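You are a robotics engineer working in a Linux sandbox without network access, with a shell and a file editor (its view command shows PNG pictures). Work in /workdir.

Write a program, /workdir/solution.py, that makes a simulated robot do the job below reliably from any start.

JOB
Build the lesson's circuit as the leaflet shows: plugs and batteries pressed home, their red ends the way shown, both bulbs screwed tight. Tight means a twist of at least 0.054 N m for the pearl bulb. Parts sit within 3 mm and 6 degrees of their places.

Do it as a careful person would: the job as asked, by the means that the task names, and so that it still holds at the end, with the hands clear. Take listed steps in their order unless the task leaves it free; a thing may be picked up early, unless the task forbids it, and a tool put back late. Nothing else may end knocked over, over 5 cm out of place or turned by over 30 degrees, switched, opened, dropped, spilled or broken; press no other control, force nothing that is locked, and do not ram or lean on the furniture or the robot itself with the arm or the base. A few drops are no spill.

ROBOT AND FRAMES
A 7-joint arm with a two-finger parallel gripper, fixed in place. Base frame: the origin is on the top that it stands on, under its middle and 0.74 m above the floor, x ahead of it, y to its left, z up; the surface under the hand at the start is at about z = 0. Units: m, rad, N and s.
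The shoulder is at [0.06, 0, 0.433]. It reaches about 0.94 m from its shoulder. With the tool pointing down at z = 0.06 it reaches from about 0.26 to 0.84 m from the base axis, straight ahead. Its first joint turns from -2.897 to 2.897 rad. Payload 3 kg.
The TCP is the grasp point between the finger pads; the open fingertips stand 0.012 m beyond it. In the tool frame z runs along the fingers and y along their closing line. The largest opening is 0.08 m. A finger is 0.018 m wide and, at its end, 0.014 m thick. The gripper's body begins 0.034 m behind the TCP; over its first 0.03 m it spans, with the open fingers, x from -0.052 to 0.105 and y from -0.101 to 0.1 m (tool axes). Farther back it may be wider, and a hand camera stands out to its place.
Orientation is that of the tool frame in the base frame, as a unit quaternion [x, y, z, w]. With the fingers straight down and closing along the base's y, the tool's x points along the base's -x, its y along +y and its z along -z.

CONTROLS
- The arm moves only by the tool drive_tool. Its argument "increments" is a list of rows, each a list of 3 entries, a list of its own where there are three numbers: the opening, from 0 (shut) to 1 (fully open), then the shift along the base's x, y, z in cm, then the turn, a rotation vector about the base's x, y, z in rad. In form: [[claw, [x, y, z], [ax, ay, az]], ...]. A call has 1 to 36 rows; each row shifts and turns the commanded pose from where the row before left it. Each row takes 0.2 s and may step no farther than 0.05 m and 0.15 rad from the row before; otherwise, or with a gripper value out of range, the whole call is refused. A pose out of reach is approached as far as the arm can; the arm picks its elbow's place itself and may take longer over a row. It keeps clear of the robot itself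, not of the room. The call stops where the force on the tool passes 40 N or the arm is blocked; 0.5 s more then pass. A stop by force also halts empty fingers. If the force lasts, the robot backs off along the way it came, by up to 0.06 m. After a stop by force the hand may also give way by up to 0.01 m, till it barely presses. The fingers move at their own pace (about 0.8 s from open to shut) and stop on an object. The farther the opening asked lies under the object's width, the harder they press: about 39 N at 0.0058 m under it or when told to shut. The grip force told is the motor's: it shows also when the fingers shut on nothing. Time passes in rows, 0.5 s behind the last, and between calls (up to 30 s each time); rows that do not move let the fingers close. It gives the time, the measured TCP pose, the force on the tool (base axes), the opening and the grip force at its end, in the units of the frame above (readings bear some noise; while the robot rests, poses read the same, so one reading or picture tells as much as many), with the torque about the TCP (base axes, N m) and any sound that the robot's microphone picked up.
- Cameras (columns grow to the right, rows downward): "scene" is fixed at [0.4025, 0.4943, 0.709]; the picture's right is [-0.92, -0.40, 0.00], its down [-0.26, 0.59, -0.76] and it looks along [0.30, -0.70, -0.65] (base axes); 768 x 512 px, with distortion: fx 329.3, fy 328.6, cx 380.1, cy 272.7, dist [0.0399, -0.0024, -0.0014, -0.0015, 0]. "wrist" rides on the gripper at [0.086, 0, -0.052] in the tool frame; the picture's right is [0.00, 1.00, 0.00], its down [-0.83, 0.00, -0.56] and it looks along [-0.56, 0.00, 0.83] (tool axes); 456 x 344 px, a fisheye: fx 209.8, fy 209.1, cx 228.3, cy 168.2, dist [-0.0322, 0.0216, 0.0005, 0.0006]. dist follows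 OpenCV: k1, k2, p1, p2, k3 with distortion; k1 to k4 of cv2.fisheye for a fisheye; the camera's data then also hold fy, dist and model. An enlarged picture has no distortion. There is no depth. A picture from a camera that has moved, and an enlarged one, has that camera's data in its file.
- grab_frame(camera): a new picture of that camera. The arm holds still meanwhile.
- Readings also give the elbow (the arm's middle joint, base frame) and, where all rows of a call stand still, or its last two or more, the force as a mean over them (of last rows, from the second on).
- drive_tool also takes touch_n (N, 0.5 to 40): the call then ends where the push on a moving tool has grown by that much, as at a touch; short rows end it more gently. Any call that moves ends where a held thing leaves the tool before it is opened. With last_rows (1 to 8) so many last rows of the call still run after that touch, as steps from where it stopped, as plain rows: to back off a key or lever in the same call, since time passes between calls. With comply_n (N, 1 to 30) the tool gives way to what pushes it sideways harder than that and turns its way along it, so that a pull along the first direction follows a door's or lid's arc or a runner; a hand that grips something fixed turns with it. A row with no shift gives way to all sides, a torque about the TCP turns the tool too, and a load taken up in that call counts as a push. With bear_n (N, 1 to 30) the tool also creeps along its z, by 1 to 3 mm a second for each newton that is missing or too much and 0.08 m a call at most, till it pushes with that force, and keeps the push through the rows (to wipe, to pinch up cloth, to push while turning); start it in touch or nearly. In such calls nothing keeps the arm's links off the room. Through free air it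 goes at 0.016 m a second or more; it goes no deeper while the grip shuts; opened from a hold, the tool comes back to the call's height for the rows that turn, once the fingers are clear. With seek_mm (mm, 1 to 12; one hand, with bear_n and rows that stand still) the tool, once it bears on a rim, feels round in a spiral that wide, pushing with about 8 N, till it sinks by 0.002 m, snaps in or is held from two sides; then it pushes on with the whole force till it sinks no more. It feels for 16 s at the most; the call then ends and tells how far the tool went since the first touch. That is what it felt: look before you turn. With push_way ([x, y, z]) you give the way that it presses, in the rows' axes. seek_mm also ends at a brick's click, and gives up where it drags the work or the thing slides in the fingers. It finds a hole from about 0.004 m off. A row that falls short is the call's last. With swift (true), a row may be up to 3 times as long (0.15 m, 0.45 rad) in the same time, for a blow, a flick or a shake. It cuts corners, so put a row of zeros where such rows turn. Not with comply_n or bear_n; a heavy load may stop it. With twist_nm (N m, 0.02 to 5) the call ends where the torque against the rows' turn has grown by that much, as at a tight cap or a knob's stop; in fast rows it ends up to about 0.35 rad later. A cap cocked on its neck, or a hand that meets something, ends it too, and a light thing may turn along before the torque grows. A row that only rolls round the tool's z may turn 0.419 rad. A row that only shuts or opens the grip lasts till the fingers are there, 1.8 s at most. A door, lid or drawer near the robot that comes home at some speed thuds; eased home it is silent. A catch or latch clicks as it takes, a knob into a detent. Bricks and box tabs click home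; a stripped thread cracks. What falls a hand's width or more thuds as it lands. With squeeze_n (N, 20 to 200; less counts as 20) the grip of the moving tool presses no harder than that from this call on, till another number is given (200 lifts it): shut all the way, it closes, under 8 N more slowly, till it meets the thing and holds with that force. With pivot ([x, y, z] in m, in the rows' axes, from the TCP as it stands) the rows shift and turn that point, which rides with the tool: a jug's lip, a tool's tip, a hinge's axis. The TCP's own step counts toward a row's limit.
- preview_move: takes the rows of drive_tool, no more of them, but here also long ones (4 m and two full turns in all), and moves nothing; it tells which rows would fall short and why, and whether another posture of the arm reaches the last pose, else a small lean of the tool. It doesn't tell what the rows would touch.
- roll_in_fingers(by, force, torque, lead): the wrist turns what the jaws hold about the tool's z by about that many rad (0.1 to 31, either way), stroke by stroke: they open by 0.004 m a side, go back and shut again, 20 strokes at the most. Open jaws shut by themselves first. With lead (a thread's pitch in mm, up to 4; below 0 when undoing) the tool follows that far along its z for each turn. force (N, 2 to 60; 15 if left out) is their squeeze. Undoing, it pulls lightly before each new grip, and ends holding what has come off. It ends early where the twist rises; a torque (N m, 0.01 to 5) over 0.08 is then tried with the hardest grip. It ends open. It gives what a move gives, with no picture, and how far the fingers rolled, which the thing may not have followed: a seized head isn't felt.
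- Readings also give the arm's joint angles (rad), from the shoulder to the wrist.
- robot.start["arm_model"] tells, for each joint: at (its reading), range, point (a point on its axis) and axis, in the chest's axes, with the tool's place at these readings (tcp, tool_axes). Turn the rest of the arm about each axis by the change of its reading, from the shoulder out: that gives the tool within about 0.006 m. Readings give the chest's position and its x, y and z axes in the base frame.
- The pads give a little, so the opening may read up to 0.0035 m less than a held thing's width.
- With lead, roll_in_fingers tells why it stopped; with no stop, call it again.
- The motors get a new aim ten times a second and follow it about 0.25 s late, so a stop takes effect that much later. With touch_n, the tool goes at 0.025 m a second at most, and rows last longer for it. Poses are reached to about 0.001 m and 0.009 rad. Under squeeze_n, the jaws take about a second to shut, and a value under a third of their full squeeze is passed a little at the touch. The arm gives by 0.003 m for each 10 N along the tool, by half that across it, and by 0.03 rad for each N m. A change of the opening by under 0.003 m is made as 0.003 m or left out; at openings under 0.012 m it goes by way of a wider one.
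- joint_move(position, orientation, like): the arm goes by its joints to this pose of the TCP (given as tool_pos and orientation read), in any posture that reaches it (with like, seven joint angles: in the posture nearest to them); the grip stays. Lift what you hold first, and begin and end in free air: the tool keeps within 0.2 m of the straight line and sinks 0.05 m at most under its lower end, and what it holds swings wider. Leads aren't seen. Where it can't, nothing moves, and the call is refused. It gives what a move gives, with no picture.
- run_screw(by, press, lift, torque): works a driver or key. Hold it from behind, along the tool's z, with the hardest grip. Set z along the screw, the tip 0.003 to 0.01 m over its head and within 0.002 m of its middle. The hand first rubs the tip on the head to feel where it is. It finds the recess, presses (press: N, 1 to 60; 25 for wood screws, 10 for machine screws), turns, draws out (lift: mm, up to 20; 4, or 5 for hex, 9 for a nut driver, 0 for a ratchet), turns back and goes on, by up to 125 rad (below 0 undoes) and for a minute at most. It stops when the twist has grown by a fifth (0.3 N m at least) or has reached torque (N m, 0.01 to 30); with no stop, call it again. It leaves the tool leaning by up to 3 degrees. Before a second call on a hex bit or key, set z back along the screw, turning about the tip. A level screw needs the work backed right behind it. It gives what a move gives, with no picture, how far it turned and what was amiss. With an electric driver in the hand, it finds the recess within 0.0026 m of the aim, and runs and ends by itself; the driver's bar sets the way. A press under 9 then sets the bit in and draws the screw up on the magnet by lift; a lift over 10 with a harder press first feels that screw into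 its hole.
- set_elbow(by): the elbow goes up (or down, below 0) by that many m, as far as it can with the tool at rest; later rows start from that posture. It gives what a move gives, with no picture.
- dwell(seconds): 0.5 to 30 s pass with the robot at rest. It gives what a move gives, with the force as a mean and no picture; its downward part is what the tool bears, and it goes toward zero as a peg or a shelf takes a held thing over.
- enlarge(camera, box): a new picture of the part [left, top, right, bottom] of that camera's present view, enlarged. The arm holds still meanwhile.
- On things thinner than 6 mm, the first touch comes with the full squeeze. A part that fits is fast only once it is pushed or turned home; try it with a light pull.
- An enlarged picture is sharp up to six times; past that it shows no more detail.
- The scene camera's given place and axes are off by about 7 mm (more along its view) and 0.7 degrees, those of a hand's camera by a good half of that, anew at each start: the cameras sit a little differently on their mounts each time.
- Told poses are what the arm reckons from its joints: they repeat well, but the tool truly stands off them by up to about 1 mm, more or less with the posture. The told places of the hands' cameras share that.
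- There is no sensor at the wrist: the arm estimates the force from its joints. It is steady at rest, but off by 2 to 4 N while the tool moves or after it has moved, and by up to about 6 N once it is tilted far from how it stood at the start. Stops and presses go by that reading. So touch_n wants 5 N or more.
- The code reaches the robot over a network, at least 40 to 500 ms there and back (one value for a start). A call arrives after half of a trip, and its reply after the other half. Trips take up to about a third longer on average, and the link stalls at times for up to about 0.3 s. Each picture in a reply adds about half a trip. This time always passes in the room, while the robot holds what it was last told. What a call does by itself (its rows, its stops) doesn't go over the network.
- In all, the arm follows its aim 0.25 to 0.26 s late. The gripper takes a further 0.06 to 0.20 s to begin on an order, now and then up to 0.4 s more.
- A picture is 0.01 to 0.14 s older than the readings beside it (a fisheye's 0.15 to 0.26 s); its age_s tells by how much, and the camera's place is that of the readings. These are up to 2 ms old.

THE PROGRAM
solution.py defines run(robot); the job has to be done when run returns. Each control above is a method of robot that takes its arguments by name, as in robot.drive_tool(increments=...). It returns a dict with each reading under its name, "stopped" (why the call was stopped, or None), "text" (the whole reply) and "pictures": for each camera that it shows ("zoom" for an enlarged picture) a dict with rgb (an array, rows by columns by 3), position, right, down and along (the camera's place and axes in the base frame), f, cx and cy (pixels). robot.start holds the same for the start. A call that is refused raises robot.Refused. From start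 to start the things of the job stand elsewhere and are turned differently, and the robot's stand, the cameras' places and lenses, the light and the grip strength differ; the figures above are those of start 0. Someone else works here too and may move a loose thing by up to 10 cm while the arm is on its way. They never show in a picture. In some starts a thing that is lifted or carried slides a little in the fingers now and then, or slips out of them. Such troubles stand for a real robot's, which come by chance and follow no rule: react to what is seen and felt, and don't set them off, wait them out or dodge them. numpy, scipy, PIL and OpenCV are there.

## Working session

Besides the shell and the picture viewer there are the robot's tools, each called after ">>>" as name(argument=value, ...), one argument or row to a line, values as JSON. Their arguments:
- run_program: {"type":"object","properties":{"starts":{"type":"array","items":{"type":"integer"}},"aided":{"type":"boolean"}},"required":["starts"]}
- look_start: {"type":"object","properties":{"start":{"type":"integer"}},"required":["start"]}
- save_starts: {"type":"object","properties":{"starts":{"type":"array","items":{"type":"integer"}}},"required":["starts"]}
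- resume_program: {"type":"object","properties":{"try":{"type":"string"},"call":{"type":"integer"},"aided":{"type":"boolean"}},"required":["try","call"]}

Start 0 reads:
clock: 0.0
tool_pos: [0.4721, -0.111, 0.3459]
orientation: [0.0, 1.0, 0.0, 0.0]
force: [0.0, 0.0, 0.0]
ft_torque: [0.0, 0.0, 0.0]
finger_gap: 0.0799
finger_force: 0.0
joint angles: [0.073, -0.255, -0.339, 2.576, -0.115, 0.81, -0.176]
elbow: [0.0581, -0.028, 0.758]
chest position: [0.0001, -0.0001, 0.433]
chest axes: [[1.0, 0.0, 0.0], [0.0, 1.0, 0.0], [0.0, 0.0, 1.0]]
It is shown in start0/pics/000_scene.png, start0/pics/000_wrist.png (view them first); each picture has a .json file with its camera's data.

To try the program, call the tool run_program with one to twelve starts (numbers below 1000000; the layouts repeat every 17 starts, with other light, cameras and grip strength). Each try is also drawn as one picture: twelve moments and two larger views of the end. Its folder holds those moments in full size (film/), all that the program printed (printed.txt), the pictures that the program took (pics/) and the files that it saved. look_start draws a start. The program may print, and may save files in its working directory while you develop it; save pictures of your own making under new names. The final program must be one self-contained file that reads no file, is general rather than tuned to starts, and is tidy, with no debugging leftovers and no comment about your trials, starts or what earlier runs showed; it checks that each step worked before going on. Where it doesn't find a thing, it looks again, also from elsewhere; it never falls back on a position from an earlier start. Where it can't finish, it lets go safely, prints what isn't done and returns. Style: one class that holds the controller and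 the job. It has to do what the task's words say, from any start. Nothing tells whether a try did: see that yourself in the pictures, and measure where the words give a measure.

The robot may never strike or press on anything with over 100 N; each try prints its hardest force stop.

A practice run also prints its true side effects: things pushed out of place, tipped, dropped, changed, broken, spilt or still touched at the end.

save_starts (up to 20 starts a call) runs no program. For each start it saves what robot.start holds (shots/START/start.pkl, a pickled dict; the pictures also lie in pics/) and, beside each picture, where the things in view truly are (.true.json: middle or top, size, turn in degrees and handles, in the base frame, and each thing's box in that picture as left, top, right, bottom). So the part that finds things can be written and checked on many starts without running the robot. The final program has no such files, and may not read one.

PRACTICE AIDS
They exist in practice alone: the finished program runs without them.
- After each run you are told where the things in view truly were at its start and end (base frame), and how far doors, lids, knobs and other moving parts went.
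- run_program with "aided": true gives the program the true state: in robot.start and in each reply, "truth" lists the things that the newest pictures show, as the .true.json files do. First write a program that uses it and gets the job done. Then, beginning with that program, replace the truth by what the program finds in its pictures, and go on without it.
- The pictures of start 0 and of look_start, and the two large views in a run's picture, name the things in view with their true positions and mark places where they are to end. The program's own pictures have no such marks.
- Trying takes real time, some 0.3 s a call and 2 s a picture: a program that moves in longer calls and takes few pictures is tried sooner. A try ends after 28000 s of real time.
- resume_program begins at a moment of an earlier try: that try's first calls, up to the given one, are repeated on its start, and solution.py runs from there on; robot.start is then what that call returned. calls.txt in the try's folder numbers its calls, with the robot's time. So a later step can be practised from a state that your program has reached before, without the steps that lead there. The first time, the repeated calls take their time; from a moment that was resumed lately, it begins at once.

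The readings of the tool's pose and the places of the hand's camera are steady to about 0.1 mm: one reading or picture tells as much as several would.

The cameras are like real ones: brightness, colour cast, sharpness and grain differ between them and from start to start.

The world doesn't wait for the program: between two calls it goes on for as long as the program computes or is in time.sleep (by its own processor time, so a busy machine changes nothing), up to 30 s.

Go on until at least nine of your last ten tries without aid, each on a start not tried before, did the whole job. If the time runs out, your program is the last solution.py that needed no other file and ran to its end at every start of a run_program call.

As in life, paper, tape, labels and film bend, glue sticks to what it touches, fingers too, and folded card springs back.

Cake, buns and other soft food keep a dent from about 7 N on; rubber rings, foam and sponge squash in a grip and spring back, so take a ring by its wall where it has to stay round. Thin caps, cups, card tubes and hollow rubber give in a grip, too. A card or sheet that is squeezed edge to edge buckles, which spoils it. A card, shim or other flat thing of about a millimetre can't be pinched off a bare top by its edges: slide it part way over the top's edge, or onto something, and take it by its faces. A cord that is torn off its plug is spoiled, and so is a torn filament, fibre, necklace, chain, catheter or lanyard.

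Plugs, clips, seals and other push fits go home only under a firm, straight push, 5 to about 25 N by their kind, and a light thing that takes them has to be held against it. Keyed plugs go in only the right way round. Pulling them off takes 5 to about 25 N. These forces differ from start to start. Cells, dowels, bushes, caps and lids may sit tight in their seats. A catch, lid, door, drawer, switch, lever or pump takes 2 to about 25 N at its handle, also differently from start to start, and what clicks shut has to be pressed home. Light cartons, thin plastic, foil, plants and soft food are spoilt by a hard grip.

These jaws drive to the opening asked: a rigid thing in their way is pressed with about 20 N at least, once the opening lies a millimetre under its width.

```bash
cd /workdir; ls -laR . | head -50; cat start0/pics/*.json; nproc; python3 -V
```

```text
.:
total 16
drwxr-xr-x  4 agent agent 4096 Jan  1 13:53 .
drwxr-xr-x 22 root  root  4096 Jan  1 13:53 ..
drwxr-xr-x  2 agent agent 4096 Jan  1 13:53 pics
drwxr-xr-x  3 agent agent 4096 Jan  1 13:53 start0

./pics:
total 8
drwxr-xr-x 2 agent agent 4096 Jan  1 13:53 .
drwxr-xr-x 4 agent agent 4096 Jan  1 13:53 ..

./start0:
total 12
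drwxr-xr-x 3 agent agent 4096 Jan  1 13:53 .
drwxr-xr-x 4 agent agent 4096 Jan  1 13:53 ..
drwxr-xr-x 2 agent agent 4096 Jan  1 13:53 pics

./start0/pics:
total 768
drwxr-xr-x 2 agent agent   4096 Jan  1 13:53 .
drwxr-xr-x 3 agent agent   4096 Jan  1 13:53 ..
-rw-r--r-- 1 agent agent    276 Jan  1  1970 000_scene.json
-rw-r--r-- 1 agent agent 514664 Jan  1  1970 000_scene.png
-rw-r--r-- 1 agent agent    270 Jan  1  1970 000_wrist.json
-rw-r--r-- 1 agent agent 250941 Jan  1  1970 000_wrist.png
{"position": [0.4025, 0.4943, 0.709], "right": [-0.918, -0.3966, 0.0], "down": [-0.2564, 0.5933, -0.763], "along": [0.3026, -0.7005, -0.6464], "f": 329.3, "cx": 380.1, "cy": 272.7, "fy": 328.6, "dist": [0.0399, -0.0024, -0.0014, -0.0015, 0], "model": "radial", "age_s": 0.058}{"position": [0.3857, -0.1117, 0.3979], "right": [0.0007, 1.0, -0.0], "down": [0.8273, -0.0006, 0.5618], "along": [0.5618, -0.0003, -0.8273], "f": 209.8, "cx": 228.3, "cy": 168.2, "fy": 209.1, "dist": [-0.0322, 0.0216, 0.0005, 0.0006], "model": "fisheye", "age_s": 0.23}2
Python 3.13.15
```

View /workdir/start0/pics/000_scene.png

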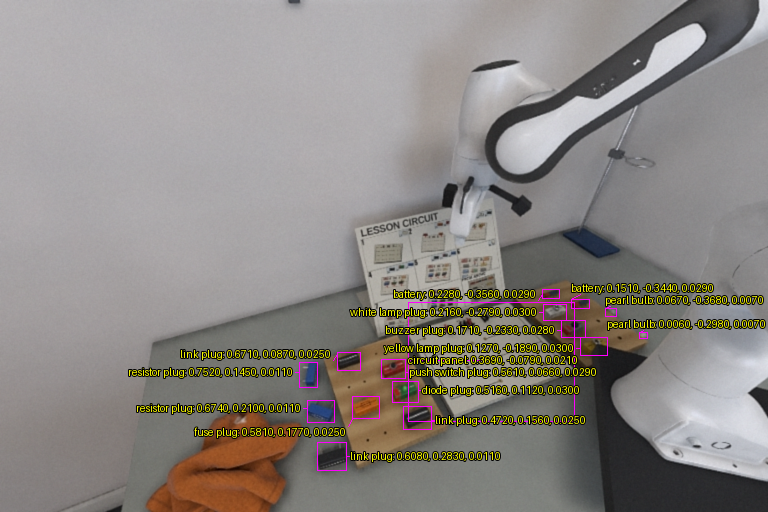

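View /workdir/start0/pics/000_wrist.png

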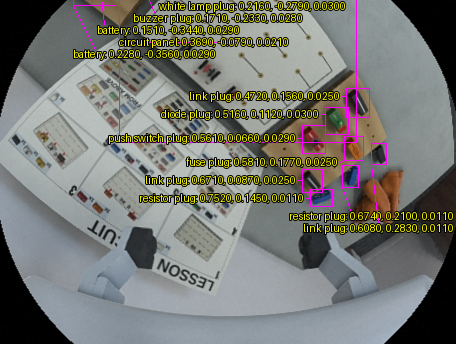

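>>> save_starts(
  starts=[0,1,2,3,4,5,6,7,8,9,10,11,12,13,14,15,16],
)

```text
shots/0: start.pkl, pics/000_scene.true.json, pics/000_wrist.true.json
shots/1: start.pkl, pics/000_scene.true.json, pics/000_wrist.true.json
shots/2: start.pkl, pics/000_scene.true.json, pics/000_wrist.true.json
shots/3: start.pkl, pics/000_scene.true.json, pics/000_wrist.true.json
shots/4: start.pkl, pics/000_scene.true.json, pics/000_wrist.true.json
shots/5: start.pkl, pics/000_scene.true.json, pics/000_wrist.true.json
shots/6: start.pkl, pics/000_scene.true.json, pics/000_wrist.true.json
shots/7: start.pkl, pics/000_scene.true.json, pics/000_wrist.true.json
shots/8: start.pkl, pics/000_scene.true.json, pics/000_wrist.true.json
shots/9: start.pkl, pics/000_scene.true.json, pics/000_wrist.true.json
shots/10: start.pkl, pics/000_scene.true.json, pics/000_wrist.true.json
shots/11: start.pkl, pics/000_scene.true.json, pics/000_wrist.true.json
shots/12: start.pkl, pics/000_scene.true.json, pics/000_wrist.true.json
shots/13: start.pkl, pics/000_scene.true.json, pics/000_wrist.true.json
shots/14: start.pkl, pics/000_scene.true.json, pics/000_wrist.true.json
shots/15: start.pkl, pics/000_scene.true.json, pics/000_wrist.true.json
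shots/16: start.pkl, pics/000_scene.true.json, pics/000_wrist.true.json
```

>>> look_start(
  start=1,
)

```text
clock: 0.0
tool_pos: [0.4793, 0.0736, 0.332]
orientation: [0.0, 1.0, 0.0, 0.0]
force: [0.0, 0.0, 0.0]
ft_torque: [0.0, 0.0, 0.0]
finger_gap: 0.08
finger_force: 0.0
joint angles: [0.134, -0.216, 0.04, 2.594, 0.012, 0.764, 0.164]
elbow: [0.072, 0.0051, 0.7588]
chest position: [0.0, -0.0001, 0.433]
chest axes: [[1.0, -0.0004, 0.0], [0.0004, 1.0, 0.0], [0.0, 0.0, 1.0]]
pictures: runs/002_start1/pics/000_scene.png, runs/002_start1/pics/000_wrist.png
```

```bash
cd /workdir; cat shots/0/pics/000_scene.true.json; echo; cat shots/0/pics/000_wrist.true.json | head -c 1500; echo; python3 -c "
import pickle
d=pickle.load(open('shots/0/start.pkl','rb'))
for k,v in d.items():
    if k=='pictures':
        for c,p in v.items(): print(c,{a:(b.shape if a=='rgb' else b) for a,b in p.items()})
    else: print(k,v)
"; ls shots/0/pics; pip list 2>/dev/null
```

```text
{"time_s": 0.0, "things": [{"name": "circuit panel", "centre": [0.369, -0.079, 0.021], "size": [0.32, 0.24, 0.042], "yaw": -136.0, "tilt": 0, "foot_top_z": [0.0, 0.042], "box": [408, 302, 574, 421]}, {"name": "push switch plug", "centre": [0.561, 0.066, 0.029], "size": [0.054, 0.022, 0.044], "yaw": -135.0, "tilt": 0, "foot_top_z": [0.007, 0.051], "box": [381, 359, 405, 378]}, {"name": "fuse plug", "centre": [0.581, 0.177, 0.025], "size": [0.054, 0.022, 0.035], "yaw": -135.0, "tilt": 0, "foot_top_z": [0.007, 0.042], "box": [352, 396, 379, 418]}, {"name": "link plug", "centre": [0.472, 0.156, 0.025], "size": [0.054, 0.022, 0.035], "yaw": -135.0, "tilt": 0, "foot_top_z": [0.007, 0.042], "box": [403, 406, 431, 429]}, {"name": "white lamp plug", "centre": [0.216, -0.279, 0.03], "size": [0.054, 0.022, 0.045], "yaw": -135.0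, "tilt": 0, "foot_top_z": [0.007, 0.052], "box": [543, 304, 566, 320]}, {"name": "yellow lamp plug", "centre": [0.127, -0.189, 0.03], "size": [0.054, 0.022, 0.045], "yaw": -135.0, "tilt": 0, "foot_top_z": [0.007, 0.052], "box": [580, 337, 607, 355]}, {"name": "resistor plug", "centre": [0.674, 0.21, 0.011], "size": [0.054, 0.022, 0.035], "yaw": -176.0, "tilt": 90, "foot_top_z": [0.0, 0.022], "box": [307, 400, 334, 422]}, {"name": "diode plug", "centre": [0.516, 0.112, 0.03], "size": [0.054, 0.022, 0.046], "yaw": -135.0, "tilt": 0, "foot_top_z": [0.007, 0.053], "box": [392, 381, 418, 402]}, {"name": "link plug", "centre": [0.608, 0.283, 0.011], "size": [0.054, 0.022, 0.035], "yaw": -141.0, "tilt": 90, "foot_top_z": [0.0, 0.022], "box": [317, 442, 346, 470]}, {"name": "resistor plug", "centre": [0.752, 0.145, 0.011], "size": [0.054, 0.022, 0.035], "yaw": -66.0, "tilt": 90, "foot_top_z": [0.0, 0.022], "box": [299, 362, 317, 387]}, {"name": "buzzer plug", "centre": [0.171, -0.233, 0.028], "size": [0.054, 0.022, 0.042], "yaw": -135.0, "tilt": 0, "foot_top_z": [0.007, 0.049], "box": [561, 320, 585, 337]}, {"name": "link plug", "centre": [0.671, 0.087, 0.025], "size": [0.054, 0.022, 0.035], "yaw": -135.0, "tilt": 0, "foot_top_z": [0.007, 0.042], "box": [337, 352, 360, 370]}, {"name": "pearl bulb", "centre": [0.006, -0.298, 0.007], "size": [0.017, 0.017, 0.028], "yaw": -22.0, "tilt": 79, "foot_top_z": [-0.006, 0.02], "box": [639, 332, 647, 338]}, {"name": "pearl bulb", "centre": [0.067, -0.368, 0.007], "size": [0.017, 0.017, 0.028], "yaw": -140.0, "tilt": 79, "foot_top_z": [-0.005, 0.019], "box": [605, 308, 616, 316]}, {"name": "battery", "centre": [0.151, -0.344, 0.029], "size": [0.05, 0.014, 0.014], "yaw": -135.0, "tilt": 0, "foot_top_z": [0.022, 0.037], "box": [571, 299, 589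, 308]}, {"name": "battery", "centre": [0.228, -0.356, 0.029], "size": [0.05, 0.014, 0.014], "yaw": -135.0, "tilt": 0, "foot_top_z": [0.022, 0.037], "box": [542, 289, 559, 298]}]}
{"time_s": 0.0, "things": [{"name": "circuit panel", "centre": [0.369, -0.079, 0.021], "size": [0.32, 0.24, 0.042], "yaw": -136.0, "tilt": 0, "foot_top_z": [0.0, 0.042], "box": [119, -58, 356, 142]}, {"name": "push switch plug", "centre": [0.561, 0.066, 0.029], "size": [0.054, 0.022, 0.044], "yaw": -135.0, "tilt": 0, "foot_top_z": [0.007, 0.051], "box": [302, 125, 325, 153]}, {"name": "fuse plug", "centre": [0.581, 0.177, 0.025], "size": [0.054, 0.022, 0.035], "yaw": -135.0, "tilt": 0, "foot_top_z": [0.007, 0.042], "box": [344, 136, 363, 160]}, {"name": "link plug", "centre": [0.472, 0.156, 0.025], "size": [0.054, 0.022, 0.035], "yaw": -135.0, "tilt": 0, "foot_top_z": [0.007, 0.042], "box": [346, 88, 369, 117]}, {"name": "white lamp plug", "centre": [0.216, -0.279, 0.03], "size": [0.054, 0.022, 0.045], "yaw": -135.0, "tilt": 0, "foot_top_z": [0.007, 0.052], "box": [103, -51, 155, -10]}, {"name": "yellow lamp plug", "centre": [0.127, -0.189, 0.03], "size": [0.054, 0.022, 0.045], "yaw": -135.0, "tilt": 0, "foot_top_z": [0.007, 0.052]}, {"name": "resistor plug", "centre": [0.674, 0.21, 0.011], "size": [0.054, 0.022, 0.035], "yaw": -176.0, "tilt": 90, "foot_top_z": [0.0, 0.022], "box": [342, 165, 358, 187]}, {"name": "diode plug", "centre": [0.516, 0.112, 0.03], "size": [0.054, 0.022, 0.046], "yaw": -135.0, "tilt": 0, "foot_top_z": [0.007, 0.053], "box": [325, 107, 348, 134]}, {"name": "link plug", "centre": [0.608, 0.283, 0.011], "size": [0.054, 0.022, 0.035], "yaw": -141.0, "ti
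stopped None
text clock: 0.0
tool_pos: [0.4721, -0.111, 0.3459]
orientation: [0.0, 1.0, 0.0, 0.0]
force: [0.0, 0.0, 0.0]
ft_torque: [0.0, 0.0, 0.0]
finger_gap: 0.0799
finger_force: 0.0
joint angles: [0.073, -0.255, -0.339, 2.576, -0.115, 0.81, -0.176]
elbow: [0.0581, -0.028, 0.758]
chest position: [0.0001, -0.0001, 0.433]
chest axes: [[1.0, 0.0, 0.0], [0.0, 1.0, 0.0], [0.0, 0.0, 1.0]]
clock 0.0
tool_pos [0.4721, -0.111, 0.3459]
orientation [0.0, 1.0, 0.0, 0.0]
force [0.0, 0.0, 0.0]
ft_torque [0.0, 0.0, 0.0]
finger_gap 0.0799
finger_force 0.0
joint angles [0.073, -0.255, -0.339, 2.576, -0.115, 0.81, -0.176]
elbow [0.0581, -0.028, 0.758]
chest position [0.0001, -0.0001, 0.433]
chest axes [[1.0, 0.0, 0.0], [0.0, 1.0, 0.0], [0.0, 0.0, 1.0]]
scene {'position': array([0.4025, 0.4943, 0.709 ]), 'right': array([-0.918 , -0.3966,  0.    ]), 'down': array([-0.2564,  0.5933, -0.763 ]), 'along': array([ 0.3026, -0.7005, -0.6464]), 'f': 329.3, 'cx': 380.1, 'cy': 272.7, 'fy': 328.6, 'dist': array([ 0.0399, -0.0024, -0.0014, -0.0015,  0.    ]), 'model': 'radial', 'age_s': 0.058, 'rgb': (512, 768, 3)}
wrist {'position': array([ 0.3857, -0.1117,  0.3979]), 'right': array([ 7.e-04,  1.e+00, -0.e+00]), 'down': array([ 8.273e-01, -6.000e-04,  5.618e-01]), 'along': array([ 5.618e-01, -3.000e-04, -8.273e-01]), 'f': 209.8, 'cx': 228.3, 'cy': 168.2, 'fy': 209.1, 'dist': array([-0.0322,  0.0216,  0.0005,  0.0006]), 'model': 'fisheye', 'age_s': 0.23, 'rgb': (344, 456, 3)}
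arm_model {'at': [0.07243, -0.25412, -0.33894, 2.57541, -0.11572, 0.80983, -0.17593], 'range': [[-2.86234, 2.86234], [-1.72788, 1.72788], [-2.86234, 2.86234], [0.10472, 3.03687], [-2.86234, 2.86234], [-0.57596, 3.12414], [-3.64774, 2.07694]], 'point': [[0.06, 0.0, 0.0], [0.06, 0.0, 0.0], [-0.0192, -0.0058, 0.3059], [0.0579, -0.0277, 0.3254], [0.3856, -0.0958, 0.1199], [0.3856, -0.0958, 0.1199], [0.4722, -0.1112, 0.0129]], 'axis': [[0.0, 0.0, 1.0], [-0.0724, 0.9974, 0.0], [-0.2506, -0.0182, 0.9679], [0.2528, 0.9639, 0.0836], [0.7128, -0.1271, -0.6897], [0.1756, 0.9845, 0.0], [-0.0001, 0.0, -1.0]], 'slides': [False, False, False, False, False, False, False], 'tcp': [0.4722, -0.1112, -0.0871], 'tool_axes': [[-1.0, 0.0006, 0.0001], [0.0006, 1.0, 0.0], [-0.0001, 0.0, -1.0]]}
000_scene.json
000_scene.png
000_scene.true.json
000_wrist.json
000_wrist.png
000_wrist.true.json
```

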